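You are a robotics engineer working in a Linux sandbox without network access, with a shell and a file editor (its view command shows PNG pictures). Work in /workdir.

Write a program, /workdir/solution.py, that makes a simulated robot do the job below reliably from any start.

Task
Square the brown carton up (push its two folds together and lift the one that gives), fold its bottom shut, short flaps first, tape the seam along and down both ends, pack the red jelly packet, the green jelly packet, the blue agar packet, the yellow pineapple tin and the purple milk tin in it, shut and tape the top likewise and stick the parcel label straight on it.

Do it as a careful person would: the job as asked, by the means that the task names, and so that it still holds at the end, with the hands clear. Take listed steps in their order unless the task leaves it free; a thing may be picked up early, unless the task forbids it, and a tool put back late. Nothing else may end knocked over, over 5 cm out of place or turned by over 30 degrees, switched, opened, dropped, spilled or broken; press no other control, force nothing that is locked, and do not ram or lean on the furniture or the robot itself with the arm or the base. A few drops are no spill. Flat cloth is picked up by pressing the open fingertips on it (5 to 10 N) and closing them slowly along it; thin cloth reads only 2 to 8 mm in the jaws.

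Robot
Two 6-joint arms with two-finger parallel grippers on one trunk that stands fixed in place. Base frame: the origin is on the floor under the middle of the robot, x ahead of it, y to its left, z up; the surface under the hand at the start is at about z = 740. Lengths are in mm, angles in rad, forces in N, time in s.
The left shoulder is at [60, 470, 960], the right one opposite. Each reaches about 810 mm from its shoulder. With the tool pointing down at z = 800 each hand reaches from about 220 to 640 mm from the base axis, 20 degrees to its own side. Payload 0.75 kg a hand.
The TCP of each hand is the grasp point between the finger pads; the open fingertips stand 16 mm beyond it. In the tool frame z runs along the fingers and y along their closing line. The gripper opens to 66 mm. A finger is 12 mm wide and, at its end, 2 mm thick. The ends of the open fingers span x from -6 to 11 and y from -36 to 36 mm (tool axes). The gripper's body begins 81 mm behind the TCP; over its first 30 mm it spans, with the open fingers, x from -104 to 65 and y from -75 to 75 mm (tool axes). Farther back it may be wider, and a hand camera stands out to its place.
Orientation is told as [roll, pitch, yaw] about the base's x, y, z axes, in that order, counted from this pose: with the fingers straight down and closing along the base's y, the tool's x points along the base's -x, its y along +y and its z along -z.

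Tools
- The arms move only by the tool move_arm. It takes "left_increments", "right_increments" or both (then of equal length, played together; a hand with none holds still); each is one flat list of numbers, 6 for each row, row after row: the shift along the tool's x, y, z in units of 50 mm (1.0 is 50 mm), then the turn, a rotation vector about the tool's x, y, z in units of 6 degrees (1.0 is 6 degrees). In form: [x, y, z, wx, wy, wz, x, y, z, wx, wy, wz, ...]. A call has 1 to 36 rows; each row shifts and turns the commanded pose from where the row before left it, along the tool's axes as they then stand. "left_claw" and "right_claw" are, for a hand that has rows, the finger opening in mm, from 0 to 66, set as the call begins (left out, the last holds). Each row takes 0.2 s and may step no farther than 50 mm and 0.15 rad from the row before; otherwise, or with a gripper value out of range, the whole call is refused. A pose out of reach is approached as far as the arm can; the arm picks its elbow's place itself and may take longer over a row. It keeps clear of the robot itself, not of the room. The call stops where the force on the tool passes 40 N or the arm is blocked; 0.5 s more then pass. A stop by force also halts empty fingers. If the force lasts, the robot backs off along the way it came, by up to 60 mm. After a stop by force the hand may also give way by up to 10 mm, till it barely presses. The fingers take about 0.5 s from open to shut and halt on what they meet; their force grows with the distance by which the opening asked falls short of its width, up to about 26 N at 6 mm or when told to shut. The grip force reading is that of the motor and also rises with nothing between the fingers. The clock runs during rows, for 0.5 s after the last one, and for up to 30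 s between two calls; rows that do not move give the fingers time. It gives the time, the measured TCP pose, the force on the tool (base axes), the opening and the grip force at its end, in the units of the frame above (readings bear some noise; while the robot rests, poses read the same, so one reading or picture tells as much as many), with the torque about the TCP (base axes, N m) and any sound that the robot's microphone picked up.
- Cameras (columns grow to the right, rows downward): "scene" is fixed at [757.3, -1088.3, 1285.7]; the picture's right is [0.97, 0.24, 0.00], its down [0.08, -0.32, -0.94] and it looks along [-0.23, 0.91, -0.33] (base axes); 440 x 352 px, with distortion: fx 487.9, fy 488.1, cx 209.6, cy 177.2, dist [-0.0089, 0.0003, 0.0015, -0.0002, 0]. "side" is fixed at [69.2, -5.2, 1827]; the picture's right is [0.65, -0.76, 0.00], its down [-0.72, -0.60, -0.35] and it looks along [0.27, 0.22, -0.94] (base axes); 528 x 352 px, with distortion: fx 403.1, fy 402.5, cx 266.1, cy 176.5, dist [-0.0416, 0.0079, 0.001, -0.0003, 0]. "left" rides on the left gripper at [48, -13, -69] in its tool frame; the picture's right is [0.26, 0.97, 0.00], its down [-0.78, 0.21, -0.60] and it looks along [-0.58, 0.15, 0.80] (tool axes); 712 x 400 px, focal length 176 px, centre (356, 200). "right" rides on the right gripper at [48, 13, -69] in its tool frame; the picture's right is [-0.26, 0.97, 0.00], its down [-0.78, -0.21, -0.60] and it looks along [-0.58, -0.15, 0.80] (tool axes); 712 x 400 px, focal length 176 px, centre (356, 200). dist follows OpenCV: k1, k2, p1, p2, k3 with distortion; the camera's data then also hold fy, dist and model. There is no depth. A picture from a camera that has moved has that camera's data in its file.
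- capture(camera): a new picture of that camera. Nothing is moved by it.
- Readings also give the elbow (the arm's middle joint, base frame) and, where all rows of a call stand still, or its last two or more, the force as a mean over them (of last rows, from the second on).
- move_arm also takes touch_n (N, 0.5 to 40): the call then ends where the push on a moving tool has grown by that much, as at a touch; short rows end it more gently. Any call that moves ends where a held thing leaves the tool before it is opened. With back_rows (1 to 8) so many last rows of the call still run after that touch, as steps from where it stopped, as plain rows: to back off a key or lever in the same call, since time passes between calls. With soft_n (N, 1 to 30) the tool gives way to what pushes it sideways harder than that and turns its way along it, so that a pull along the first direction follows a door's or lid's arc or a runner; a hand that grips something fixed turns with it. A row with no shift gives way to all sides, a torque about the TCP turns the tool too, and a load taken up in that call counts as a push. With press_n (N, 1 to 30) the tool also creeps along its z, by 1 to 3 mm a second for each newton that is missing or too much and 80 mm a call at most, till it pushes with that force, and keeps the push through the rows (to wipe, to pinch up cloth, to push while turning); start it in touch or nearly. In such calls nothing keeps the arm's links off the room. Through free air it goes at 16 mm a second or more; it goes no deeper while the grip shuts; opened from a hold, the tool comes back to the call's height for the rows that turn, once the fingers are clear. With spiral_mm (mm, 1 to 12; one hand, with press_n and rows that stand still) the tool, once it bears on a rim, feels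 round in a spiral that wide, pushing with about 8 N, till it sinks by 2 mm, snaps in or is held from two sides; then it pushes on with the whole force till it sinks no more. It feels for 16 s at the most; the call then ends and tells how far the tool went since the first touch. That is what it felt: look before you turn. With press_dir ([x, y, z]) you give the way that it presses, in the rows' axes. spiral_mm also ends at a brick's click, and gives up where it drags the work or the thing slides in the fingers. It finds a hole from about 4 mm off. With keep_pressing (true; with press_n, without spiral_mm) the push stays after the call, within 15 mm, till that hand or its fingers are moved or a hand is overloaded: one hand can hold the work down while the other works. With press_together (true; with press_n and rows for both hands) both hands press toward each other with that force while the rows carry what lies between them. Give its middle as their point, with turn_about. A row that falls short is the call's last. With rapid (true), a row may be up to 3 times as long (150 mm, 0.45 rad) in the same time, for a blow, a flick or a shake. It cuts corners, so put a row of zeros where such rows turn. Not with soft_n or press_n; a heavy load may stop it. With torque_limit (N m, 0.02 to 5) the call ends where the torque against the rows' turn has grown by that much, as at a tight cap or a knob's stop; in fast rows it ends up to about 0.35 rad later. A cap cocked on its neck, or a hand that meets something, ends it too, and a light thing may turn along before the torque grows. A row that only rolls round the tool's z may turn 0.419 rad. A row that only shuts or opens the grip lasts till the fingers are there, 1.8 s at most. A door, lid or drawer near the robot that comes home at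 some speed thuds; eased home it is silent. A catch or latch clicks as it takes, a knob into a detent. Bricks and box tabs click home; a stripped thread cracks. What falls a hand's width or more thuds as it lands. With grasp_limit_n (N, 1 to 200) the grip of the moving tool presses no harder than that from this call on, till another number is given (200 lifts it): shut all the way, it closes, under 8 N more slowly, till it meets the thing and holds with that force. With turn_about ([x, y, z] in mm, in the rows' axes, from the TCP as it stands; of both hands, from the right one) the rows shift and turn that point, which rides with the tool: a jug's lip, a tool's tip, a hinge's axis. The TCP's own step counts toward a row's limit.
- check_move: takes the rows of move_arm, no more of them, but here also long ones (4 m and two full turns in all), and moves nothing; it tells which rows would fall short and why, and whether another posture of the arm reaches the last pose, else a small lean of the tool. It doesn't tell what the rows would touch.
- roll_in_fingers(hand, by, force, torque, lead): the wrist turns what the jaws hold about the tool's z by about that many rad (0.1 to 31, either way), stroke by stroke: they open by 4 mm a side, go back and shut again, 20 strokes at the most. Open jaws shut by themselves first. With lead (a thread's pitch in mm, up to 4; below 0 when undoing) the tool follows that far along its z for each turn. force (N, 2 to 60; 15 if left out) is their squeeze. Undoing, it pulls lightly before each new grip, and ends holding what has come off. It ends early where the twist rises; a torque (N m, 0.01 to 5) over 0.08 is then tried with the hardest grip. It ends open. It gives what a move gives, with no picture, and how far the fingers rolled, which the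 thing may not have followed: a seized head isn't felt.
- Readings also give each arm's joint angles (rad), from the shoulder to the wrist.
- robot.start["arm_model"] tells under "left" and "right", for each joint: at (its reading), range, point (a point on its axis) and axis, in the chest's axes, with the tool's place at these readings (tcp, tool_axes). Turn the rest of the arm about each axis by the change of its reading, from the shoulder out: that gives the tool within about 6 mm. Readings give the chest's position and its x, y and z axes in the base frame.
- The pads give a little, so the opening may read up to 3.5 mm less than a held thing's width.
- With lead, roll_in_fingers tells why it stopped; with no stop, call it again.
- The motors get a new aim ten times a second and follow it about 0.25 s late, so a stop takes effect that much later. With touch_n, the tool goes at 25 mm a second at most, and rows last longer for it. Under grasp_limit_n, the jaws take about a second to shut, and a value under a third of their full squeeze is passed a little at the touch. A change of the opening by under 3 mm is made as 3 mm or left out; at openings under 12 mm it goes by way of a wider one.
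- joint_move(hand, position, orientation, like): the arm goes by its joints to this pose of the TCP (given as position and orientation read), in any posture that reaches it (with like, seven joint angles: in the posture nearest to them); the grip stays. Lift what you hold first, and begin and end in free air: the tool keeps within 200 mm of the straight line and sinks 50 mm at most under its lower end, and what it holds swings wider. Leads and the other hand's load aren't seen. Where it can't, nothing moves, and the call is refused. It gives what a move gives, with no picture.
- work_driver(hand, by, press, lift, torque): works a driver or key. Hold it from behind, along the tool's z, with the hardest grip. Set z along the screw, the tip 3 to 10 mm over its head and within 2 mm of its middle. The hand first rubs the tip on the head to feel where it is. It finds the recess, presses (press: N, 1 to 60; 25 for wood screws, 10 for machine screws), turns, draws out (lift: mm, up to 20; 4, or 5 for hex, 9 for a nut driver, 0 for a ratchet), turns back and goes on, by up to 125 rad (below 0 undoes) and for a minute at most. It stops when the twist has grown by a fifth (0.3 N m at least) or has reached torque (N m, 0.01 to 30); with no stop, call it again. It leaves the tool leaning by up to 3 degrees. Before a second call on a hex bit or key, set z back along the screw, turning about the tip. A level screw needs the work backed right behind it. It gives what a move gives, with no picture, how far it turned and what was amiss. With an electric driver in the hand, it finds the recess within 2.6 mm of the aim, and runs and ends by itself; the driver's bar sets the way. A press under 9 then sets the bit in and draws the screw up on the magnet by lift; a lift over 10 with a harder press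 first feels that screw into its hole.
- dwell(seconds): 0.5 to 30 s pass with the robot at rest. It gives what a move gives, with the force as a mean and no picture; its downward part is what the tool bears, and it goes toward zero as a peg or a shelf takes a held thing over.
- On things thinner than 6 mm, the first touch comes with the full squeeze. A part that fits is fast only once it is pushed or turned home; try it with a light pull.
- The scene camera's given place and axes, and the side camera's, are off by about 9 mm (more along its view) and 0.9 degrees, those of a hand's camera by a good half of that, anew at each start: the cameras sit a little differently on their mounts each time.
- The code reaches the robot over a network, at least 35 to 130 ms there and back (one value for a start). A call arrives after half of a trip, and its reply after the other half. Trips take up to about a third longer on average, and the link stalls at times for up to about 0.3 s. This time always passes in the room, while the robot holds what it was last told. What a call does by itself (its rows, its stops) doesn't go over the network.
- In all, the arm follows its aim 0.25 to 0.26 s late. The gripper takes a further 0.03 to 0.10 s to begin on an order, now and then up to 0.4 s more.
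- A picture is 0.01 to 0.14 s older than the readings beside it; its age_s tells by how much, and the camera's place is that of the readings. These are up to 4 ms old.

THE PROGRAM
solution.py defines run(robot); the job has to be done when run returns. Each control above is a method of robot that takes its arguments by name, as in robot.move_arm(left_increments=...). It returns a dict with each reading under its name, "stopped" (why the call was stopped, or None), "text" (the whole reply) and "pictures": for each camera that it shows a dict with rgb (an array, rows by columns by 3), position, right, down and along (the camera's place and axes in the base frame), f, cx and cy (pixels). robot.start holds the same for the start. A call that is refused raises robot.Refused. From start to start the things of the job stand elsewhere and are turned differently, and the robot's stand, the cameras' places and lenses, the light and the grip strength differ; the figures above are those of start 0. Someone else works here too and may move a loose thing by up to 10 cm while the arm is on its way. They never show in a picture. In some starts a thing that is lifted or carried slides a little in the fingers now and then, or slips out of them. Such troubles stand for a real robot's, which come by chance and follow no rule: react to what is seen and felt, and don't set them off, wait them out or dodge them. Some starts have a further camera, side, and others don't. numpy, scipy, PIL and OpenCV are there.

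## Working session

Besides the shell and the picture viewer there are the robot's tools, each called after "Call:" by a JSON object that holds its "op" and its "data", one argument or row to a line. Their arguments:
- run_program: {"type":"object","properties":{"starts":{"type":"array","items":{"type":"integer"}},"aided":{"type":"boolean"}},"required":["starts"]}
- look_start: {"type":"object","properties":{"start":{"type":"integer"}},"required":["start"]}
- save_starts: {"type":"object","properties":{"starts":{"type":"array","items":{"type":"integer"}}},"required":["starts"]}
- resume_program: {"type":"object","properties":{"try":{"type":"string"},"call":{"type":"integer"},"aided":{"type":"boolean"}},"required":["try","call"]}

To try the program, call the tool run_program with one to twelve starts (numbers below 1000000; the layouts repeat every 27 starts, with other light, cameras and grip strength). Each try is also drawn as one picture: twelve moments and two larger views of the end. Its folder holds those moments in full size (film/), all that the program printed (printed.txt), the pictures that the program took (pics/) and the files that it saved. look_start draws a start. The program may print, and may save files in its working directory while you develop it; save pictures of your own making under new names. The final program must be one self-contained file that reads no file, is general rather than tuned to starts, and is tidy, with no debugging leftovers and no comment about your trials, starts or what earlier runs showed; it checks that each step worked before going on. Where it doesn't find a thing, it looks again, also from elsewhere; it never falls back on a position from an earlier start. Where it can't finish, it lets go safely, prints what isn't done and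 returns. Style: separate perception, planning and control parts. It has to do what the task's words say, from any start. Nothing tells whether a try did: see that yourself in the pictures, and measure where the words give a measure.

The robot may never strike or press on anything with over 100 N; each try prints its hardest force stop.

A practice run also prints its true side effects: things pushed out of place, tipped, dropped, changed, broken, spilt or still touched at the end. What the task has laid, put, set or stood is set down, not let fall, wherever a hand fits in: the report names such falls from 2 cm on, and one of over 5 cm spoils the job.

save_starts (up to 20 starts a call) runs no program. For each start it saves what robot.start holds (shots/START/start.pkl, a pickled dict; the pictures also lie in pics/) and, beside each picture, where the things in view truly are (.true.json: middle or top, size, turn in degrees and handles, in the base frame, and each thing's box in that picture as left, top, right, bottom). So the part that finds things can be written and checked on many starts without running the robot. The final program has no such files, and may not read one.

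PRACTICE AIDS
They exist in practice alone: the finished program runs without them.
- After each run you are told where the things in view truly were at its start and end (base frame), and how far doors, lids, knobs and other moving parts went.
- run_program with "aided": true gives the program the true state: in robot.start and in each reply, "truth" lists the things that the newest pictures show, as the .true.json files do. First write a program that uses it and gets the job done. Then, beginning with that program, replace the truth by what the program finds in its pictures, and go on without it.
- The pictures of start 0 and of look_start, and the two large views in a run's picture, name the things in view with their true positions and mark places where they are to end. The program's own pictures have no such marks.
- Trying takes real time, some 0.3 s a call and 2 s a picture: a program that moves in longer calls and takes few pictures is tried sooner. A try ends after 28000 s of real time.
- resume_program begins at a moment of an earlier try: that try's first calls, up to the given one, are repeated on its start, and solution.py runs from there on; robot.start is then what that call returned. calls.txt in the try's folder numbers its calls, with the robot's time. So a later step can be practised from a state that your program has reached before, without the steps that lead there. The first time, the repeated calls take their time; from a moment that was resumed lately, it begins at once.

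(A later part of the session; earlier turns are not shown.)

```bash
cd /workdir && grep -H -E "STOP|LETGO|CHECK|TROUBLE|SLID" runs/138_*/log.txt | cut -c1-220; wc -l prog/*.py
```

```text
runs/138_start1022/log.txt:   SLID 0.93
runs/138_start1023/log.txt:   LETGO Mishap('the fingers do not hold the green jelly packet')
runs/138_start1023/log.txt:   CHECK shows_in_box False
runs/138_start1023/log.txt:   SLID 0.93
runs/138_start1024/log.txt:   SLID 0.89
runs/138_start1025/log.txt:#46 park_gun r [384 -578 992] e[0 1 3] F[-6 3 -2] g22/32  STOP stopped in row 10 (right hand): the force on the tool changed by as much as was asked; the commanded pose now 
runs/138_start1025/log.txt:   LETGO Mishap('the fingers do not hold the red jelly packet')
runs/138_start1025/log.txt:   CHECK shows_in_box False
runs/138_start1025/log.txt:#202 fill l [207 367 871] e[0 -1 27] F[1 1 3] g66/0  STOP left hand out of reach, approached as far as the arm can
runs/138_start1025/log.txt:#205 fill l [201 453 911] e[-6 0 55] F[0 1 3] g66/0  STOP left hand out of reach, approached as far as the arm can
runs/138_start1025/log.txt:#206 fill l [152 404 957] e[25 13 69] F[4 2 1] g66/0  STOP left hand out of reach, approached as far as the arm can
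runs/138_start1025/log.txt:TROUBLE fill Trouble('the red jelly packet is not to be found')
runs/138_start1026/log.txt:   SLID 0.89
runs/138_start1027/log.txt:   SLID 0.8
runs/138_start1028/log.txt:   SLID 0.94
runs/138_start1029/log.txt:   SLID 0.83
runs/138_start1030/log.txt:   CHECK seam_is_taped False
runs/138_start1030/log.txt:   CHECK seam_is_taped False
runs/138_start1030/log.txt:   CHECK seam_is_taped False
runs/138_start1030/log.txt:   CHECK seam_is_taped False
runs/138_start1030/log.txt:#281 fill l [302 217 916] e[ 0 1 -39] F[2 0 1] g20/0  STOP stopped in row 8 (left hand): the held thing left the tool; the commanded pose is now the measured one
runs/138_start1030/log.txt:   LETGO Stopped('stopped in row 8 (left hand): the held thing left the tool; the commanded pose is now the m
runs/138_start1030/log.txt:   CHECK shows_in_box False
runs/138_start1030/log.txt:   LETGO Mishap('the fingers do not hold the yellow pineapple tin')
runs/138_start1030/log.txt:   CHECK shows_in_box False
runs/138_start1030/log.txt:   SLID 0.87
runs/138_start1031/log.txt:#219 fill l [408 285 927] e[-1 0 -28] F[0 0 -1] g18/0  STOP stopped in row 7 (left hand): the held thing left the tool; the commanded pose is now the measured one
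runs/138_start1031/log.txt:   LETGO Stopped('stopped in row 7 (left hand): the held thing left the tool; the commanded pose is now the m
runs/138_start1031/log.txt:   CHECK shows_in_box False
runs/138_start1031/log.txt:   SLID 0.88
   176 prog/0_base.py
   739 prog/1_see.py
   726 prog/2_plan.py
   167 prog/3_control.py
   719 prog/4_job.py
  2527 total
```

```bash
cd /workdir && cat prog/0_base.py prog/1_see.py
```

```text
"""Square up, fold, tape, pack and label a carton with two arms.

Lengths are in mm, forces in N, joint angles in rad and all other angles in degrees.
The file has five parts: geometry, perception, planning, control and the job.
"""
from contextlib import suppress
from dataclasses import astuple, dataclass, field, replace
from functools import partial
from itertools import product
from typing import Callable

import cv2
import numpy as np
from scipy.ndimage import map_coordinates
from scipy.spatial.transform import Rotation

# ======================================================================================
# Geometry
# ======================================================================================

DEG = np.pi / 180
X, Y, Z = np.eye(3)
ZERO = np.zeros(3)
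HANDS = ('left', 'right')
SIDES = (('left', 1), ('right', -1))
TABLE, TABLE_EDGE = 740.0, 270.0
DOWN = np.diag([-1.0, 1.0, -1.0])


class Trouble(Exception):
    """A step can't be carried out, or didn't work."""


class Mishap(Trouble):
    """An attempt went wrong in a way that another one may put right."""


class Unreachable(Mishap):
    """A planned move lies beyond an arm's reach."""


def vec(*values):
    return np.array(values, float)


def unit(v):
    return v / np.linalg.norm(v)


def turn(rotvec):
    return cv2.Rodrigues(np.asarray(rotvec, float))[0]


def about(axis, degrees):
    return turn(axis * degrees * DEG)


def rotvec(R):
    return Rotation.from_matrix(R).as_rotvec()


def sin(degrees):
    return np.sin(degrees * DEG)


def cos(degrees):
    return np.cos(degrees * DEG)


def heading(v):
    return np.arctan2(v[1], v[0]) / DEG


def wrap(degrees, middle=0.0, period=360.0):
    """The equivalent angle that lies nearest to middle."""
    return middle + (degrees - middle + period / 2) % period - period / 2


def aim(azimuth, tilt, roll=0.0):
    """Tool axes: fingers tilted from straight down toward an azimuth, then rolled."""
    return about(Z, azimuth) @ about(Y, -tilt) @ DOWN @ about(Z, roll)


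@dataclass(frozen=True)
class Spot:
    """Where a thing stands on the table: u runs along it, v across it."""
    x: float
    y: float
    yaw: float

    @property
    def U(self):
        return vec(cos(self.yaw), sin(self.yaw), 0)

    @property
    def V(self):
        return vec(-sin(self.yaw), cos(self.yaw), 0)

    def at(self, u=0.0, v=0.0, height=0.0):
        return vec(self.x, self.y, TABLE + height) + u * self.U + v * self.V

    def local(self, point):
        return about(Z, -self.yaw) @ (point - self.at())

    def shifted(self, u=0.0, v=0.0, yaw=0.0):
        return Spot(*self.at(u, v)[:2], self.yaw + yaw)

    def toward(self, other, share):
        return Spot(self.x + (other.x - self.x) * share, self.y + (other.y - self.y) * share,
                    self.yaw + (other.yaw - self.yaw) * share)

    def distance(self, other):
        return np.hypot(self.x - other.x, self.y - other.y)


SHOULDER = {'left': vec(60, 470, 960), 'right': vec(60, -470, 960)}
JOINT_LOW = vec(-3.054, -1.815, 0.42, -3.054, -1.832, -3.054)
JOINT_HIGH = vec(3.054, 1.2217, 3.106, 3.054, 2.199, 3.054)
MIRROR = vec(-1, 1, 1, -1, 1, -1)
UPPER_ARM, FOREARM, HAND_LENGTH, ELBOW_OFFSET = 305.9, 300.0, 199.8, 0.196
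FLANGE = np.array([[0, 0, 1.0], [0, 1, 0], [-1, 0, 0]])
TIP = 16.0


@dataclass
class Posture:
    """An arm at given joint angles."""
    p: np.ndarray
    R: np.ndarray
    axes: np.ndarray
    pivots: np.ndarray

    def jacobian(self, point):
        """How a point on the tool shifts, and the tool turns, with each joint."""
        return np.vstack([np.cross(self.axes, point - self.pivots).T, self.axes.T])


def forward(hand, q):
    base = turn(Z * q[0])
    lean = q[1] + ELBOW_OFFSET
    shoulder = SHOULDER[hand]
    elbow = shoulder + base @ vec(np.sin(lean), 0, np.cos(lean)) * UPPER_ARM
    forearm = base @ turn(Y * (q[1] + q[2] - np.pi / 2))
    wrist = elbow + FOREARM * forearm[:, 0]
    rolled = forearm @ turn(X * q[3])
    R = rolled @ turn(Y * q[4]) @ turn(X * q[5]) @ FLANGE
    axes = np.array([Z, base[:, 1], base[:, 1], forearm[:, 0], rolled[:, 1], R[:, 2]])
    pivots = np.array([shoulder, shoulder, elbow, wrist, wrist, wrist])
    return Posture(wrist + HAND_LENGTH * R[:, 2], R, axes, pivots)


def inverse(hand, p, R, wrist_up=False):
    """Joint angles for a tool pose, or None where it is out of reach."""
    d = p - HAND_LENGTH * R[:, 2] - SHOULDER[hand]
    c = (d @ d - UPPER_ARM ** 2 - FOREARM ** 2) / (2 * UPPER_ARM * FOREARM)
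    if abs(c) > 1:
        return None
    bend = np.arccos(c)
    q0 = np.arctan2(d[1], d[0])
    q1 = (np.arctan2(np.hypot(d[0], d[1]), d[2]) - ELBOW_OFFSET
          - np.arctan2(FOREARM * np.sin(bend), UPPER_ARM + FOREARM * c))
    q2 = bend + ELBOW_OFFSET
    M = (turn(Z * q0) @ turn(Y * (q1 + q2 - np.pi / 2))).T @ R @ FLANGE.T
    s = -1 if wrist_up else 1
    q = vec(q0, q1, q2, np.arctan2(s * M[1, 0], -s * M[2, 0]),
            s * np.arccos(np.clip(M[0, 0], -1, 1)), np.arctan2(s * M[0, 1], s * M[0, 2]))
    return q if np.all(q > JOINT_LOW + 0.02) and np.all(q < JOINT_HIGH - 0.02) else None


def for_hand(hand, q):
    """The left arm's joint angles are the right one's, mirrored."""
    return q * MIRROR if hand == 'left' else q


def read_joints(reply, hand):
    return for_hand(hand, np.delete(np.array(reply[hand + '_joint angles'], float), 2))

# ======================================================================================
# Perception
# ======================================================================================

# ---- Cameras -------------------------------------------------------------------------

FINGERS_OPEN = ([(0, 116), (130, 130), (305, 136), (322, 160), (190, 400), (0, 400)],
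                [(404, 168), (430, 166), (520, 220), (640, 236), (712, 280), (712, 400), (450, 400)])
FINGERS_ANY = ([(0, 116), (130, 130), (330, 136), (712, 190), (712, 400), (0, 400)],)
CALIBRATION_SPREAD = np.r_[[0.6 * DEG] * 3, [2 * DEG] * 3, [4.0] * 3, [0.35 * DEG] * 3]
VIEW_SPREAD = np.r_[[0.4] * 3, [0.08 * DEG] * 3]
MAPS_KEPT = 2


class Calibration:
    """Per hand: six joint offsets, the camera's shift and turn on its mount, and its tint."""

    def __init__(self):
        self.values = {hand: np.zeros(12) for hand in HANDS}
        self.tint = {hand: np.zeros(2) for hand in HANDS}
        self.light = dict.fromkeys(HANDS, 180.0)

    def joints(self, hand):
        return self.values[hand][:6]


class View:
    """One picture of a hand camera, with the joint readings that go with it."""

    def __init__(self, hand, q, gap, picture, calibration):
        self.hand, self.q, self.calibration = hand, q, calibration
        self.rgb = np.asarray(picture['rgb'], np.uint8)
        self.f, self.centre = picture['f'], vec(picture['cx'], picture['cy']) - 0.5
        read = forward(hand, q)
        axes = np.column_stack([picture['right'], picture['down'], picture['along']])
        self.mount_p = read.R.T @ (vec(*picture['position']) - read.p)
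        self.mount_R = read.R.T @ Rotation.from_matrix(axes).as_matrix()
        self.free = np.ones(self.rgb.shape[:2], np.uint8)
        for outline in FINGERS_OPEN if gap > 63 else FINGERS_ANY:
            cv2.fillPoly(self.free, [np.array(outline, np.int32)], 0)
        if hand == 'right':
            self.free = self.free[:, ::-1].copy()
        self.maps = {}
        self.place()

    def place(self):
        values = self.calibration.values[self.hand]
        self.tool = forward(self.hand, self.q + values[:6])
        self.p = self.tool.p + self.tool.R @ (self.mount_p + values[6:9])
        self.R = self.tool.R @ turn(values[9:]) @ self.mount_R

    def twist_by_calibration(self):
        return np.hstack([self.tool.jacobian(self.p), np.kron(np.eye(2), self.tool.R)])

    def project(self, points):
        """Pixels of points; what lies behind the camera lands far outside the picture."""
        seen = (points - self.p) @ self.R
        depth = seen[..., 2:]
        return np.where(depth > 10, self.centre + self.f * seen[..., :2] / np.maximum(depth, 10), -1e4)

    def rays(self, pixels):
        return np.c_[(pixels - self.centre) / self.f, np.ones(len(pixels))] @ self.R.T

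    def shows(self, pixels):
        height, width = self.free.shape
        column, row = np.rint(np.clip(pixels, -1, 9999)).astype(int).T
        inside = (column > 0) & (row > 0) & (column < width - 1) & (row < height - 1)
        return (inside & (self.free[row * inside, column * inside] > 0)).T

    def tones(self):
        """For each pixel: log(red / green), log(green / blue) and the brightness."""
        red, green, blue = cv2.split(cv2.GaussianBlur(self.rgb.astype(np.float32), (0, 0), 0.8) + 3)
        return np.log(red / green), np.log(green / blue), np.maximum(np.maximum(red, green), blue)

    def colour(self, kind):
        """For each pixel, from 0 to 1, how much it looks like this kind of surface."""
        if kind not in self.maps:
            a, b, bright = self.tones()
            tint, light = self.calibration.tint[self.hand].astype(np.float32), self.calibration.light[self.hand]
            value = COLOURS[kind](a - tint[0], b - tint[1], bright / light).astype(np.float32)
            if kind in PRINTED:
                value = cv2.morphologyEx(value, cv2.MORPH_CLOSE, np.ones((5, 5), np.uint8))
            self.maps = dict([*self.maps.items(), (kind, value)][-MAPS_KEPT:])
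        return self.maps[kind]

    def sample(self, image, pixels):
        return map_coordinates(image, [pixels[..., 1], pixels[..., 0]], np.float32, order=1, mode='nearest')

    def colour_at(self, kind, points):
        """The colour's values at points, and which of them are in view."""
        pixels = self.project(points)
        return self.sample(self.colour(kind), pixels), self.shows(pixels)


# ---- Colours: a = log(red / green) and b = log(green / blue), both less the table's ----

def ramp(value, zero, one):
    return np.clip((value - zero) / (one - zero), 0, 1)


def brownness(a, b, light, most):
    along, off = (0.135 * a + 0.2 * b) / 0.0582, np.abs(0.2 * a - 0.135 * b) / 0.241
    return (ramp(along, 0.15, 0.8) * ramp(along, most + 0.5, most) * ramp(light, 0.1, 0.16)
            * ramp(off - 0.05 * along, 0.08, 0.04))


def hue(direction, width, weak, strong):
    """A colour that lies within width degrees of a direction in the plane of a and b."""
    def likeness(a, b, light):
        along, off = a * cos(direction) + b * sin(direction), b * cos(direction) - a * sin(direction)
        return (ramp(along, weak, strong) * ramp(np.abs(off) - along * np.tan(width * DEG), 0.08, 0.02)
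                * ramp(light, 0.05, 0.1))
    return likeness


def whiteness(a, b, light):
    """Cool and bright, and not much duller than its like close by, as a sheen on the feeder is."""
    white = ramp(light, 0.38, 0.6) * ramp(a + b, -0.06, -0.14) * ramp(np.hypot(a, b), 0.4, 0.3)
    brightest = cv2.dilate(cv2.blur(light * white, (5, 5)), np.ones((31, 31), np.uint8))
    return white * ramp(light / (brightest + 0.01), 0.55, 0.75)


PRINTED = ('red', 'green', 'blue', 'label')
COLOURS = {
    'gun': hue(-6, 14, 0.15, 0.45),
    'hub': lambda a, b, light: ramp(a - b, 0.1, 0.26),
    'red': hue(-14, 14, 0.15, 0.5),
    'green': hue(142, 22, 0.1, 0.35),
    'blue': hue(240, 16, 0.25, 0.45),
    'yellow': hue(79, 10, 0.2, 0.5),
    'purple': hue(-62, 20, 0.15, 0.35),
    'label': whiteness,
    'pale': lambda a, b, light: np.log(light + 0.05) - 3 * np.hypot(a + 0.08, b + 0.08),
    'card': lambda a, b, light: brownness(a, b, light, 1.7),
    'taped card': lambda a, b, light: brownness(a, b, light, 6.0),
    'tape': lambda a, b, light: (brownness(a, b, light, 6.0) - brownness(a, b, light, 2.2)) * ramp(light, 0.3, 0.5),
    'robot': lambda a, b, light: ramp(light, 0.45, 0.35) * ramp(a + b, 0.2, 0.05),
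}


def measure_tint(views):
    """The table's colour and brightness as these views of one camera show it."""
    points = np.array([(x, y, TABLE) for x in range(320, 680, 12) for y in range(-500, 500, 12)], float)
    found = []
    for view in views:
        pixels = view.project(points)
        column, row = pixels[view.shows(pixels)].astype(int).T
        found.append(np.column_stack([tone[row, column] for tone in view.tones()]))
    found = np.concatenate(found)
    found = found[found[:, 2] > 0.6 * np.percentile(found[:, 2], 70)]
    warmth = found[:, 0] + found[:, 1]
    table = found[np.abs(warmth - np.percentile(warmth, 35)) < 0.1]
    return np.median(table[:, :2], axis=0), float(np.median(table[:, 2]))


# ---- Shapes: a model is a list of (prism, axes, place) ---------------------------------

class Prism:
    """A convex outline, counter-clockwise in x and y, drawn out along z.

    One that isn't coloured only hides what lies behind it.
    """

    def __init__(self, outline, low, high, spacing, coloured=True):
        self.coloured = coloured
        outline = np.array(outline, float)
        n = len(outline)
        sides = np.roll(outline, -1, 0) - outline
        outward = np.c_[sides[:, 1], -sides[:, 0], np.zeros(n)] / np.linalg.norm(sides, axis=1)[:, None]
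        self.normals = np.vstack([outward, -Z, Z])
        self.offsets = np.r_[(outward[:, :2] * outline).sum(1), -low, high]
        points, directions, faces = [], [], []
        for i in range(n):
            a, b = outline[i], outline[(i + 1) % n]
            for start, end, pair in ((vec(*a, low), vec(*b, low), (i, n)),
                                     (vec(*a, high), vec(*b, high), (i, n + 1)),
                                     (vec(*a, low), vec(*a, high), (i, (i - 1) % n))):
                count = int(round(np.linalg.norm(end - start) / spacing))
                points += [start + (end - start) * (k + 0.5) / count for k in range(count)]
                directions += [unit(end - start)] * count
                faces += [pair] * count
        self.points, self.directions, self.faces = map(np.array, (points, directions, faces))

    def rim(self, eye):
        """Which edge points lie on the outline as seen from eye."""
        facing = self.normals @ eye > self.offsets
        return (facing[self.faces[:, 0]] != facing[self.faces[:, 1]]) & self.coloured

    def depth(self, eye, rays):
        """How far along each ray it is met; infinite where it isn't."""
        slope = rays @ self.normals.T
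        reach = (self.offsets - self.normals @ eye) / np.where(np.abs(slope) < 1e-9, 1e-9, slope)
        enter = np.where(slope < 0, reach, 0).max(1)
        return np.where(enter < np.where(slope >= 0, reach, np.inf).min(1), enter, np.inf)


def block(xs, ys, zs, spacing=6.0, coloured=True):
    corners = [(xs[0], ys[0]), (xs[1], ys[0]), (xs[1], ys[1]), (xs[0], ys[1])]
    return Prism(corners, *zs, spacing, coloured)


def drum(radius, zs, x=0.0, y=0.0, coloured=True):
    corners = [(x + radius * cos(a), y + radius * sin(a)) for a in range(0, 360, 10)]
    return Prism(corners, *zs, radius * 10 * DEG, coloured)
< truncated lines 382-608 >
...) for e in np.eye(n)]
        systems, seen = [], 0
        for view in views:
            outline = outline_of(view, model)
            if len(outline.part) < 3:
                continue
            shift, clear, hidden = find_edges(view, outline, kind, reach)
            seen += (~hidden | (clear > 0)).sum()
            points = outline.points(model)
            gradient = pixel_gradient(view, points, outline.outward)
            by_camera = -np.c_[gradient, np.cross(points - view.p, gradient)]
            J = np.zeros((len(points), len(prior)))
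            for i, other in enumerate(nudged):
                J[:, i] = (gradient * (outline.points(other) - points)).sum(1) / 0.05
            if calibration:
                first = n + 12 * HANDS.index(view.hand)
                J[:, first:first + 12] = by_camera @ view.twist_by_calibration()
            systems.append((J * prior, by_camera * VIEW_SPREAD, shift, clear))
        gone = np.r_[values - start, *calibration.values.values()] if calibration else values - start
        change, covariance, errors = solve_robustly(systems, gone / prior, max(0.6, reach / 5))
        change *= prior
        values += change[:n]
        if calibration:
            for i, hand in enumerate(HANDS):
                calibration.values[hand] += change[n + 12 * i:n + 12 * i + 12]
            for view in views:
                view.place()
    found = int((errors < 1.5).sum())
    return Fit(values, (np.sqrt(np.diag(covariance)) * prior)[:n], found / max(seen, 1), found)


def solve_robustly(systems, gone, scale):
    """Least squares that lets strays go and lets each camera lie a little off its place."""
    errors = [np.zeros(len(system[2])) for system in systems]
    for width in (8 * scale, 3 * scale, 1.5 * scale, scale, scale):
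        H, g, kept = np.eye(len(gone)), -gone, []
        for (J, C, shift, clear), error in zip(systems, errors):
            weight = clear / (1 + (error / width) ** 2) ** 2 / (1.3 * scale) ** 2
            Jw, Cw = J.T * weight, C.T * weight
            own = np.linalg.solve(Cw @ C + np.eye(6), Cw)
            H = H + Jw @ J - Jw @ C @ (own @ J)
            g = g + Jw @ shift - Jw @ C @ (own @ shift)
            kept.append(own)
        change = np.linalg.solve(H, g)
        errors = [left - C @ (own @ left) for (J, C, shift, _), own in zip(systems, kept)
                  for left in [shift - J @ change]]
    errors = [np.where(system[3] > 0, np.abs(error), 99) for system, error in zip(systems, errors)]
    return change, np.linalg.inv(H), np.concatenate(errors + [[]])


# ---- Finding things --------------------------------------------------------------------

CELL, SEARCH_RADIUS = 2.0, 160.0


def plan_of(views, kind, height, near=None):
    """The colour on a level plane, from -0.5 to 0.5, and 0 where no view shows it."""
    reach = SEARCH_RADIUS + 180
    xs, ys = ((200, 760), (-760, 760)) if near is None else ((c - reach, c + reach) for c in (near.x, near.y))
    x, y = np.meshgrid(np.arange(*xs, CELL), np.arange(*ys, CELL))
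    points = np.stack([x, y, np.full_like(x, TABLE + height)], -1)
    total, weights = np.zeros((2, *x.shape))
    for view in views:
        value, shown = view.colour_at(kind, points)
        weight = shown * max(view.p[2] - TABLE - height, 1) ** 1.5 / np.linalg.norm(points - view.p, axis=-1) ** 2.5
        total += (value - 0.5) * weight
        weights += weight
    return points, (total / np.maximum(weights, 1e-12)).astype(np.float32)


def footprint(model):
    """A model at the origin, seen from above, as a pattern: plus inside, minus around it."""
    coloured = [piece for piece in model if piece[0].coloured]
    size = max(np.linalg.norm((shape.points @ R.T + p)[:, :2], axis=1).max() for shape, R, p in coloured)
    steps = CELL * np.arange(-(size // CELL) - 8, size // CELL + 9)
    x, y = np.meshgrid(steps, steps)
    rays = np.c_[x.ravel(), y.ravel(), np.full(x.size, -1e5)]
    inside = (depth_of(coloured, Z * (TABLE + 1e5), rays) < np.inf).reshape(x.shape).astype(np.uint8)
    around = cv2.dilate(inside, cv2.getStructuringElement(cv2.MORPH_ELLIPSE, (15, 15))) - inside
    return (inside / inside.sum() - around / around.sum()).astype(np.float32)


def likely_spots(views, build, kind, height, near=None, yaws=range(-180, 180, 10), avoid=None):
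    """Where the model's footprint fits the colour best: up to three spots, the likeliest first."""
    points, plan = plan_of(views, kind, height, near)
    pattern = footprint(build(Spot(0, 0, 0)))
    middle = (len(pattern) // 2,) * 2
    scores = np.array([cv2.filter2D(plan, -1, cv2.warpAffine(pattern, cv2.getRotationMatrix2D(middle, -yaw, 1),
                                                             pattern.shape), borderType=cv2.BORDER_CONSTANT)
                       for yaw in yaws])
    best = scores.max(0)

    def within(spot, radius):
        return np.hypot(points[..., 0] - spot.x, points[..., 1] - spot.y) < radius
    if near:
        best[~within(near, SEARCH_RADIUS)] = 0
    if avoid:
        best[within(avoid, 170)] = 0
    spots, least = [], max(0.15, 0.6 * best.max())
    while len(spots) < 3 and best.max() > least:
        cell = np.unravel_index(best.argmax(), best.shape)
        spots.append(Spot(*points[cell][:2], yaws[scores[:, cell[0], cell[1]].argmax()]))
        best[within(spots[-1], 30)] = 0
    return spots


def best_fit(views, build, guesses, spread, kind, reaches=(12, 8, 5, 3, 3), least=0.6):
    """The best of the fits that begin at these guesses, or None where none is convincing."""
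    fits = [fit(views, build, guess, spread, kind, reaches) for guess in guesses]
    fits = [f for f in fits if f.match >= least and f.count >= 20 and f.spread[:2].max() < 4]
    return max(fits, key=lambda f: f.match * f.count ** 0.2, default=None)


@dataclass(frozen=True)
class Sought:
    """A thing on the table: its model at a spot, its colour and the height of its top."""
    name: str
    build: Callable
    kind: str
    height: float
    yaws: range = range(-90, 90, 6)

    def guess(self, views, near=None, avoid=None):
        return likely_spots(views, self.build, self.kind, self.height, near, self.yaws, avoid)

    def find(self, views, near):
        found = best_fit(views, lambda v: self.build(Spot(*v)), map(astuple, self.guess(views, near)),
                         (10, 10, 10), self.kind, (7, 5, 3, 3))
        return found and found.spot


def sought_gun(flipped):
    return Sought('tape gun', lambda spot: lying_gun(spot, flipped), 'gun', GUN_AXIS + 15)


def sought_good(good, floor=0.0):
    shapes = good.shapes()
    return Sought(good.name, lambda spot: standing(shapes, spot, floor), good.kind, floor + good.height,
                  range(1) if good.lid else range(-180, 0, 10))


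def sought_label(height=FEEDER, yaws=range(-48, 49, 6)):
    return Sought('label', lambda spot: standing(LABEL, spot, height), 'label', height, yaws)


SOUGHT_CARTON = Sought('carton', lambda spot: carton(spot, None, 2.0), 'card', 8, range(-180, 0, 6))


def find_good(views, good, near):
    """A packet's colour leaves out a pale stripe, which may run along either side."""
    sought = sought_good(good)
    spot = sought.find(views, near)
    if spot is None or good.lid:
        return spot
    turned = spot.shifted(v=0.29 * good.width, yaw=180)

    def paleness(s):
        stripe = np.array([s.at(u, v * good.width, good.height) for u in range(-28, 29, 4) for v in (-0.42, -0.3)])
        return sum(np.median(view.colour_at('pale', stripe)[0]) for view in views)
    if paleness(turned) > paleness(spot):
        spot = fit(views, lambda v: sought.build(Spot(*v)), astuple(turned), (5, 5, 5), good.kind, (4, 3, 3)).spot
    return replace(spot, yaw=wrap(spot.yaw, -90, 180))


def find_gun(views, near, flipped):
    """The gun's spot and whether it lies flipped: unflipped, it shows its hub beyond the handle."""
    for state in (False, True):
        spot = sought_gun(state).find(views, near.shifted(u=GUN_SWAP * (flipped - state)))
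        if spot:
            unflipped = spot.shifted(u=GUN_SWAP * state)
            if coloured_at(views, 'hub', unflipped.at(*HUB, GUN_AXIS + 26), 22) > 0.6:
                return unflipped, False
            if state and spot.at(-HUB[0], HUB[1])[0] > TABLE_EDGE:
                return spot, True
    return None


def likeliest_roll(views, lie):
    """Try the gun everywhere and at every yaw: red along the handle, none around it, and brown at the roll."""
    R, p = lie.pose(0, 0, 0)
    probes = [('gun', p + x * R[:, 0], ((0, 1), (-26, -0.5), (26, -0.5))) for x in (-138, -102, -66, -30)]
    probes += [('gun', p - 165 * R[:, 0], ((0, -1),)), ('taped card', p + R @ vec(HUB[0], 66, 0), ((0, 2),))]
    (cells, *_), plans = zip(*(plan_of(views, kind, point[2] - TABLE) for kind, point, _ in probes))
    options = []
    for yaw in range(-180, 180, 8):
        score = np.where(cells[..., 0] > TABLE_EDGE + 15, 0.0, -np.inf)
        for (_, point, weights), plan in zip(probes, plans):
            for v, weight in weights:
                shift = about(Z, yaw) @ (point + v * Y) / CELL
                score += weight * cv2.warpAffine(plan, np.c_[np.eye(2), -shift[:2]], plan.shape[::-1])
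        cell = np.unravel_index(score.argmax(), score.shape)
        options.append((score[cell], *cells[cell][:2], yaw))
    return max(options)[1:]


def find_fallen_gun(views):
    """How the gun rests, wherever it is and however it is turned, with its axes and middle."""
    options = [(0.15, None, None)]
    for lie in LIES:
        handle = best_fit(views, lambda v: gun(*lie.pose(*v)), [(*likeliest_roll(views, lie), 0)],
                          (15, 15, 8, 1 if lie.flat else 6), 'gun', (10, 7, 5, 3, 3), 0.3)
        if handle:
            roll = fit(views, lambda v: [(part, *lie.pose(*v)) for part in ROLL_PARTS], handle.values,
                       (2, 2, 1, 1), 'taped card', (3, 3))
            options.append((handle.match * roll.match, lie, lie.pose(*handle.values)))
    return max(options, key=lambda option: option[0])[1:]


def coloured_at(views, kind, point, radius):
    """What share of a level ring round a point has the colour."""
    ring = np.array([point + radius * vec(cos(a), sin(a), 0) for a in range(0, 360, 20)])
    values = np.concatenate([value[shown] for value, shown in (view.colour_at(kind, ring) for view in views)])
    return (values > 0.5).mean() if len(values) else 0.0


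def find_hold(views, tool):
    found = best_fit(views, lambda v: Hold(*v).model(tool), [astuple(USUAL_HOLD)], (8, 10, 10), 'gun',
                     (20, 12, 8, 5, 3, 3), 0.5)
    return found and Hold(*found.values)


def calibrate(views, calibration):
    """Fit the arms' and the cameras' errors to the flat carton; gives its spot, or None."""
    for hand in HANDS:
        calibration.values[hand][:] = 0
    for view in views:
        view.place()
    for hand in HANDS:
        calibration.tint[hand], calibration.light[hand] = measure_tint([v for v in views if v.hand == hand])
    for spot in SOUGHT_CARTON.guess(views)[:1]:
        found = fit(views, lambda v: SOUGHT_CARTON.build(Spot(*v)), astuple(spot), (30, 30, 10),
                    'card', (30, 24, 16, 10, 6, 4, 3, 3), calibration=calibration)
        if found.match > 0.75:
            return found.spot
    return None


def find_lying(views, near, shear):
    """The carton on a long wall: values are that wall's spot and the shear."""
    guesses = [(*astuple(near), guess) for guess in (shear, 80, 55, 25)]
    guesses += [(*astuple(spot), 2) for spot in SOUGHT_CARTON.guess(views, near)[:1]]
    return best_fit(views, lambda v: carton(Spot(*v[:3]), None, v[3]), guesses, (20, 20, 10, 15), 'card',
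                    (24, 16, 10, 6, 4, 3), 0.7)


def find_box(views, guess, middle, looks, kind):
    """The opened carton near a guess: values are its spot, its shear and its upper flaps' angles.

    looks are the ways in which those flaps may stand.
    """
    def build(v):
        return carton(Spot(*v[:3]), middle, v[3], v[4:])

    def search(spots, least):
        return best_fit(views, build, [(*astuple(spot), 90, *flaps) for spot in spots for flaps in looks],
                        (20, 20, 10, 8, *[12] * 4), kind, (24, 16, 10, 6, 4, 3), least)
    around = [guess.shifted(50 * cos(a), 50 * sin(a), 15 * cos(3 * a)) for a in range(0, 360, 60)]
    return search([guess], 0.76) or search([guess.shifted(yaw=a) for a in (0, -20, 20)] + around, 0.66)


# ---- Telling whether a step has worked -------------------------------------------------

def shows_in_box(views, good, spot):
    """Whether a solid patch of the good's colour lies within the box's walls."""
    cells = np.array([[spot.at(u, v, FLOOR + good.height) for u in range(-100, 101, 4)] for v in range(-70, 71, 4)])
    patches = (((value > 0.7) & shown).astype(np.uint8) for value, shown in
               (view.colour_at(good.kind, cells) for view in views))
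    return any(cv2.morphologyEx(patch, cv2.MORPH_OPEN, np.ones((3, 3), np.uint8)).sum() > 28 for patch in patches)


def has_slid(before, after):
    """Whether what shows between the fingers of a resting hand has moved from one picture to the next."""
    patch, around = before.rgb[90:175, 270:440], after.rgb[72:193, 252:458]
    return cv2.matchTemplate(around, patch, cv2.TM_CCOEFF_NORMED).max() < 0.6


def stands_out(views, here, beside, normal):
    """Whether a face has another colour at some of its points than beside them."""
    for view in views:
        pixels = [view.project(np.array(points)) for points in (here, beside)]
        pixels = [p[view.shows(p)] for p in pixels]
        if unit(view.p - here[0]) @ normal > 0.2 and min(map(len, pixels)) > 3:
            a, b = (np.log(np.median(view.rgb[tuple(np.rint(p).astype(int).T[::-1])], axis=0) + 3) for p in pixels)
            if np.linalg.norm(a - b) > 0.12:
                return True
    return False


def shows_tape(views, spot, top):
    """Whether the middle of a level face has the tape's colour."""
    points = np.array([spot.at(u, v, top) for u in range(-60, 61, 10) for v in (-10, 10)])
    tape = np.concatenate([value[shown] for value, shown in (view.colour_at('tape', points) for view in views)])
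    return (tape > 0.5).sum() > len(tape) / 2


def seam_is_taped(views, spot, top):
    """Whether tape lies on both long flaps, all along the seam."""
    def patch(u, vs):
        return [spot.at(u + du, v, top) for du in range(-15, 16, 5) for v in vs]
    return all(stands_out(views, patch(u, (side * 6, side * 10)), patch(u, (side * 46, side * 54)), Z)
               for u in (-80, -40, 0, 40, 80) for side in (-1, 1))


def ends_are_taped(views, spot, top):
    def patch(end, vs):
        return [spot.at(end * HALF_LENGTH, v, top - under) for under in range(14, 29, 2) for v in vs]
    return all(stands_out(views, patch(end, (-10, 0, 10)), patch(end, (-54, -44, 44, 54)), end * spot.U)
               for end in (-1, 1))
```

```bash
cd /workdir && sed -n 203,435p prog/1_see.py
```

```text
def drum(radius, zs, x=0.0, y=0.0, coloured=True):
    corners = [(x + radius * cos(a), y + radius * sin(a)) for a in range(0, 360, 10)]
    return Prism(corners, *zs, radius * 10 * DEG, coloured)


def standing(shapes, spot, height=0.0):
    return [(shape, about(Z, spot.yaw), spot.at(height=height)) for shape in shapes]


def depth_of(model, eye, rays):
    return np.min([shape.depth((eye - p) @ R, rays @ R) for shape, R, p in model], axis=0)


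# The carton: inner length and width, board, flap length, and the hinges' heights over its middle.
LENGTH, WIDTH, BOARD, FLAP = 210.0, 150.0, 3.5, 75.5
LONG_HINGE, SHORT_HINGE = 45.5, 42.0
HALF_LENGTH, HALF_WIDTH = LENGTH / 2 + BOARD, WIDTH / 2 + BOARD
STANDING, SITTING, FLOOR = LONG_HINGE + FLAP, LONG_HINGE + BOARD / 2, 2 * BOARD
WALLS = [block((0, side), (-BOARD, 0), (-hinge, hinge))
         for side, hinge in ((LENGTH, LONG_HINGE), (WIDTH, SHORT_HINGE))]
FLAPS = [block((4, side - 4), (-BOARD / 2, BOARD / 2), (0, FLAP)) for side in (LENGTH, WIDTH)]


def carton(spot, middle, shear=90.0, flaps=(0, 0, 0, 0)):
    """The carton with its middle so high over the table, or lying on a long wall (None).

    flaps are the upper ones' angles, inward from upright: near, right, far and left.
    """
    across = WIDTH * vec(cos(shear), sin(shear), 0)
    corners = [-X * LENGTH / 2, X * LENGTH / 2, X * LENGTH / 2 + across, -X * LENGTH / 2 + across]
    if middle is None:
        R, p = about(Z, spot.yaw) @ about(X, 90), spot.at(height=BOARD + 1)
    else:
        R = about(Z, spot.yaw)
        p = spot.at(height=middle) - R @ across / 2
    model = []
    for i, (corner, way) in enumerate(zip(corners, (0, shear, 180, 180 + shear))):
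        wall, hinge = R @ about(Z, way), (LONG_HINGE, SHORT_HINGE)[i % 2]
        start = p + R @ corner
        model.append((WALLS[i % 2], wall, start))
        model.append((FLAPS[i % 2], wall @ about(X, -flaps[i]), start + wall @ vec(0, -BOARD / 2, hinge)))
        model.append((FLAPS[i % 2], wall @ about(X, -90 if middle == SITTING else 180),
                      start + wall @ vec(0, -BOARD / 2, -hinge)))
    return model


# The tape gun, in its own axes: x along the handle toward the roller, z along the roll's axle.
GUN_END, GUN_AXIS, HUB, ROLLER = 153.0, 29.0, (39, 27), vec(144, -33, -5)
GUN_SWAP = 168.0  # between a flipped and an unflipped gun whose handles lie in the same place
HANDLE = Prism([(10.2, -12), (10.2, 12), (7.5, 15), (-7.5, 15), (-10.2, 12), (-10.2, -12), (-7.5, -15),
                (7.5, -15)], -148.5, -19, 4.0)
ROLL_RADIUS = 53.0
PLATE = block((-40, 100), (-16, 46), (-29, -26), coloured=False)
GUN_PARTS = [drum(36.5, (25.5, 26), *HUB), drum(ROLL_RADIUS, (-25, 24), *HUB, coloured=False), PLATE]
ROLL_PARTS = [drum(ROLL_RADIUS, (-25, 24), *HUB), PLATE]


def gun(R, p):
    return [(HANDLE, R @ np.column_stack([Y, Z, X]), p)] + [(shape, R, p) for shape in GUN_PARTS]


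def lying_gun(spot, flipped):
    """The gun with its roller ahead along the spot's u, or turned end over end."""
    return gun(about(Z, spot.yaw) @ about(Y, 180 * flipped), spot.at(height=GUN_AXIS))


@dataclass(frozen=True)
class Lie:
    """A way in which the gun can come to rest: flat, or on the rim of its roll."""
    R: np.ndarray
    flat: bool
    flipped: bool = False

    def pose(self, x, y, yaw, pitch=0.0):
        """The gun's axes and middle, given where its roll is."""
        R = about(Z, yaw) @ about(Y, pitch) @ self.R
        return R, vec(x, y, TABLE + (GUN_AXIS if self.flat else ROLL_RADIUS)) - R @ vec(*HUB, 0)


LIES = (Lie(np.eye(3), True), Lie(about(Y, 180), True, True),
        *(Lie(about(Y, pitch) @ about(X, -90), False) for pitch in (48.5, -21.6)))


@dataclass(frozen=True)
class Hold:
    """How the gun lies in the fingers: its angle to them, and its middle in the tool's axes."""
    tilt: float
    x: float
    z: float

    @property
    def R(self):
        return about(Y, self.tilt - 90)

    @property
    def roller(self):
        return vec(self.x, 0, self.z) + self.R @ ROLLER

    def model(self, tool):
        return gun(tool.R @ self.R, tool.p + tool.R @ vec(self.x, 0, self.z))

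    def swung(self, angle):
        x, _, z = about(Y, angle) @ vec(self.x, 0, self.z)
        return Hold(self.tilt + angle, x, z)


USUAL_HOLD = Hold(53.0, 47.0, 40.0)


@dataclass(frozen=True)
class Good:
    """A thing to be packed; a tin has the radius of its lid's coloured middle."""
    name: str
    length: float
    width: float
    height: float
    lid: float = 0.0

    @property
    def kind(self):
        return self.name.split()[0]

    def shapes(self):
        x, y, z = self.length / 2, self.width / 2, self.height
        if self.lid:
            return [drum(self.lid, (z - 0.5, z))]
        return [block((-x, x), (-0.42 * y, y), (z - 0.5, z), 3), block((-x, 0.5 - x), (-y, y), (0, z), 3),
                block((x - 0.5, x), (-y, y), (0, z), 3),
                block((1 - x, x - 1), (1 - y, y - 1), (0, z - 1), coloured=False)]


GOODS = (Good('red jelly packet', 75, 50, 30), Good('green jelly packet', 75, 50, 30),
         Good('blue agar packet', 70, 42, 24), Good('yellow pineapple tin', 52, 52, 36, lid=22.7),
         Good('purple milk tin', 48, 48, 34, lid=21.5))
LABEL_LENGTH, LABEL_WIDTH, FEEDER = 114.0, 76.0, 75.0
LABEL = [block((-LABEL_LENGTH / 2, LABEL_LENGTH / 2), (-LABEL_WIDTH / 2, LABEL_WIDTH / 2), (-0.2, 0), 4)]


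# ---- Fitting a model's outline to pictures ---------------------------------------------

@dataclass
class Outline:
    """Points on a model's outline in one view."""
    part: np.ndarray
    local: np.ndarray
    pixels: np.ndarray
    outward: np.ndarray

    def points(self, model):
        R, p = (np.array([piece[i] for piece in model]) for i in (1, 2))
        return np.einsum('nij,nj->ni', R[self.part], self.local) + p[self.part]


def outline_of(view, model):
    """The outline of a model's coloured parts, as far as it is in view."""
    coloured, others = ([piece for piece in model if piece[0].coloured == flag] for flag in (True, False))
    rims = [shape.rim((view.p - p) @ R) for shape, R, p in model]
    part = np.concatenate([np.full(rim.sum(), i) for i, rim in enumerate(rims)])
    local = np.concatenate([shape.points[rim] for (shape, _, _), rim in zip(model, rims)])
    along = np.concatenate([shape.directions[rim] @ R.T for (shape, R, _), rim in zip(model, rims)])
    points = Outline(part, local, None, None).points(model)
    pixels = view.project(points)
    tangent = view.project(points + along) - pixels
    size = np.linalg.norm(tangent, axis=1)
    keep = np.flatnonzero(view.shows(pixels) & (size > 0.1) & (size < 30))
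    normal = tangent[keep, ::-1] * (1, -1) / size[keep, None]
    ahead, behind = (depth_of(coloured, view.p, view.rays(pixels[keep] + k * normal)) < np.inf
                     for k in (0.7, -0.7))
    normal[ahead] *= -1
    good = (ahead != behind) & (depth_of(coloured, view.p, view.rays(pixels[keep] + 3 * normal)) == np.inf)
    if others:
        good &= depth_of(others, view.p, points[keep] - view.p) > 0.98
    keep = keep[good]
    return Outline(part[keep], local[keep], pixels[keep], normal[good])


def find_edges(view, outline, kind, reach):
    """How far outward of each outline point the colour ends, and how clearly (0 to 1)."""
    offsets = np.arange(-reach - 3, reach + 4)
    line = outline.pixels[:, None] + offsets[:, None] * outline.outward[:, None]
    inside = view.sample(view.colour(kind), line)
    barred = ~view.shows(line)
    if kind != 'label':
        barred |= view.sample(view.colour('robot'), line) > 0.5
    score = (inside[:, :-6] + inside[:, 1:-5] - inside[:, 5:-1] - inside[:, 6:]) / 2
    score += 0.3 * (inside[:, 2:-4] - inside[:, 4:-2])
    score[barred[:, :-6] | barred[:, 6:]] = 0
    best = (score * (1 - 0.4 * np.abs(offsets[3:-3]) / reach)).argmax(1)
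    rows = np.arange(len(best))
    near = line[rows[:, None], best[:, None] + np.arange(7)]
    colours = np.stack([view.sample(view.rgb[..., c], near) for c in range(3)], axis=-1)
    colours = np.concatenate([colours, np.full((len(best), 7, 1), 14.0)], axis=-1)
    pure = colours[:, [0, 6]]
    mix = np.linalg.solve(pure @ pure.transpose(0, 2, 1) + 1e-3 * np.eye(2), pure @ colours.transpose(0, 2, 1))
    share = np.clip(mix[:, 0] / np.maximum(mix.sum(1), 0.05), 0, 1)
    shift = offsets[3:-3][best] - 2.5 + share[:, 1:6].sum(1)
    hidden = barred[:, reach:reach + 7].any(1)
    return shift, ramp(score[rows, best], 0.3, 0.8), hidden


def pixel_gradient(view, points, direction):
    """How the pixel of each point moves along its direction as the point moves."""
    seen = (points - view.p) @ view.R
    depth = seen[:, 2:]
    return (view.f * np.c_[direction, -(direction * seen[:, :2]).sum(1) / depth[:, 0]] / depth) @ view.R.T


@dataclass
class Fit:
    values: np.ndarray
    spread: np.ndarray
    match: float
    count: int

    @property
    def spot(self):
        return Spot(*self.values[:3])


def fit(views, build, start, spread, kind, reaches=(8, 5, 3, 3), calibration=None):
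    """Move the values of build(values) till its outline lies on the colour's edges.

    With a calibration, that is fitted too. match is the share of the outline that is found.
    """
    start, n = np.array(start, float), len(start)
    values = start.copy()
    prior = np.r_[spread, CALIBRATION_SPREAD, CALIBRATION_SPREAD] if calibration else np.array(spread, float)
    for reach in reaches:
        model = build(values)
        nudged = [build(values + 0.05 * e) for e in np.eye(n)]
        systems, seen = [], 0
        for view in views:
            outline = outline_of(view, model)
```

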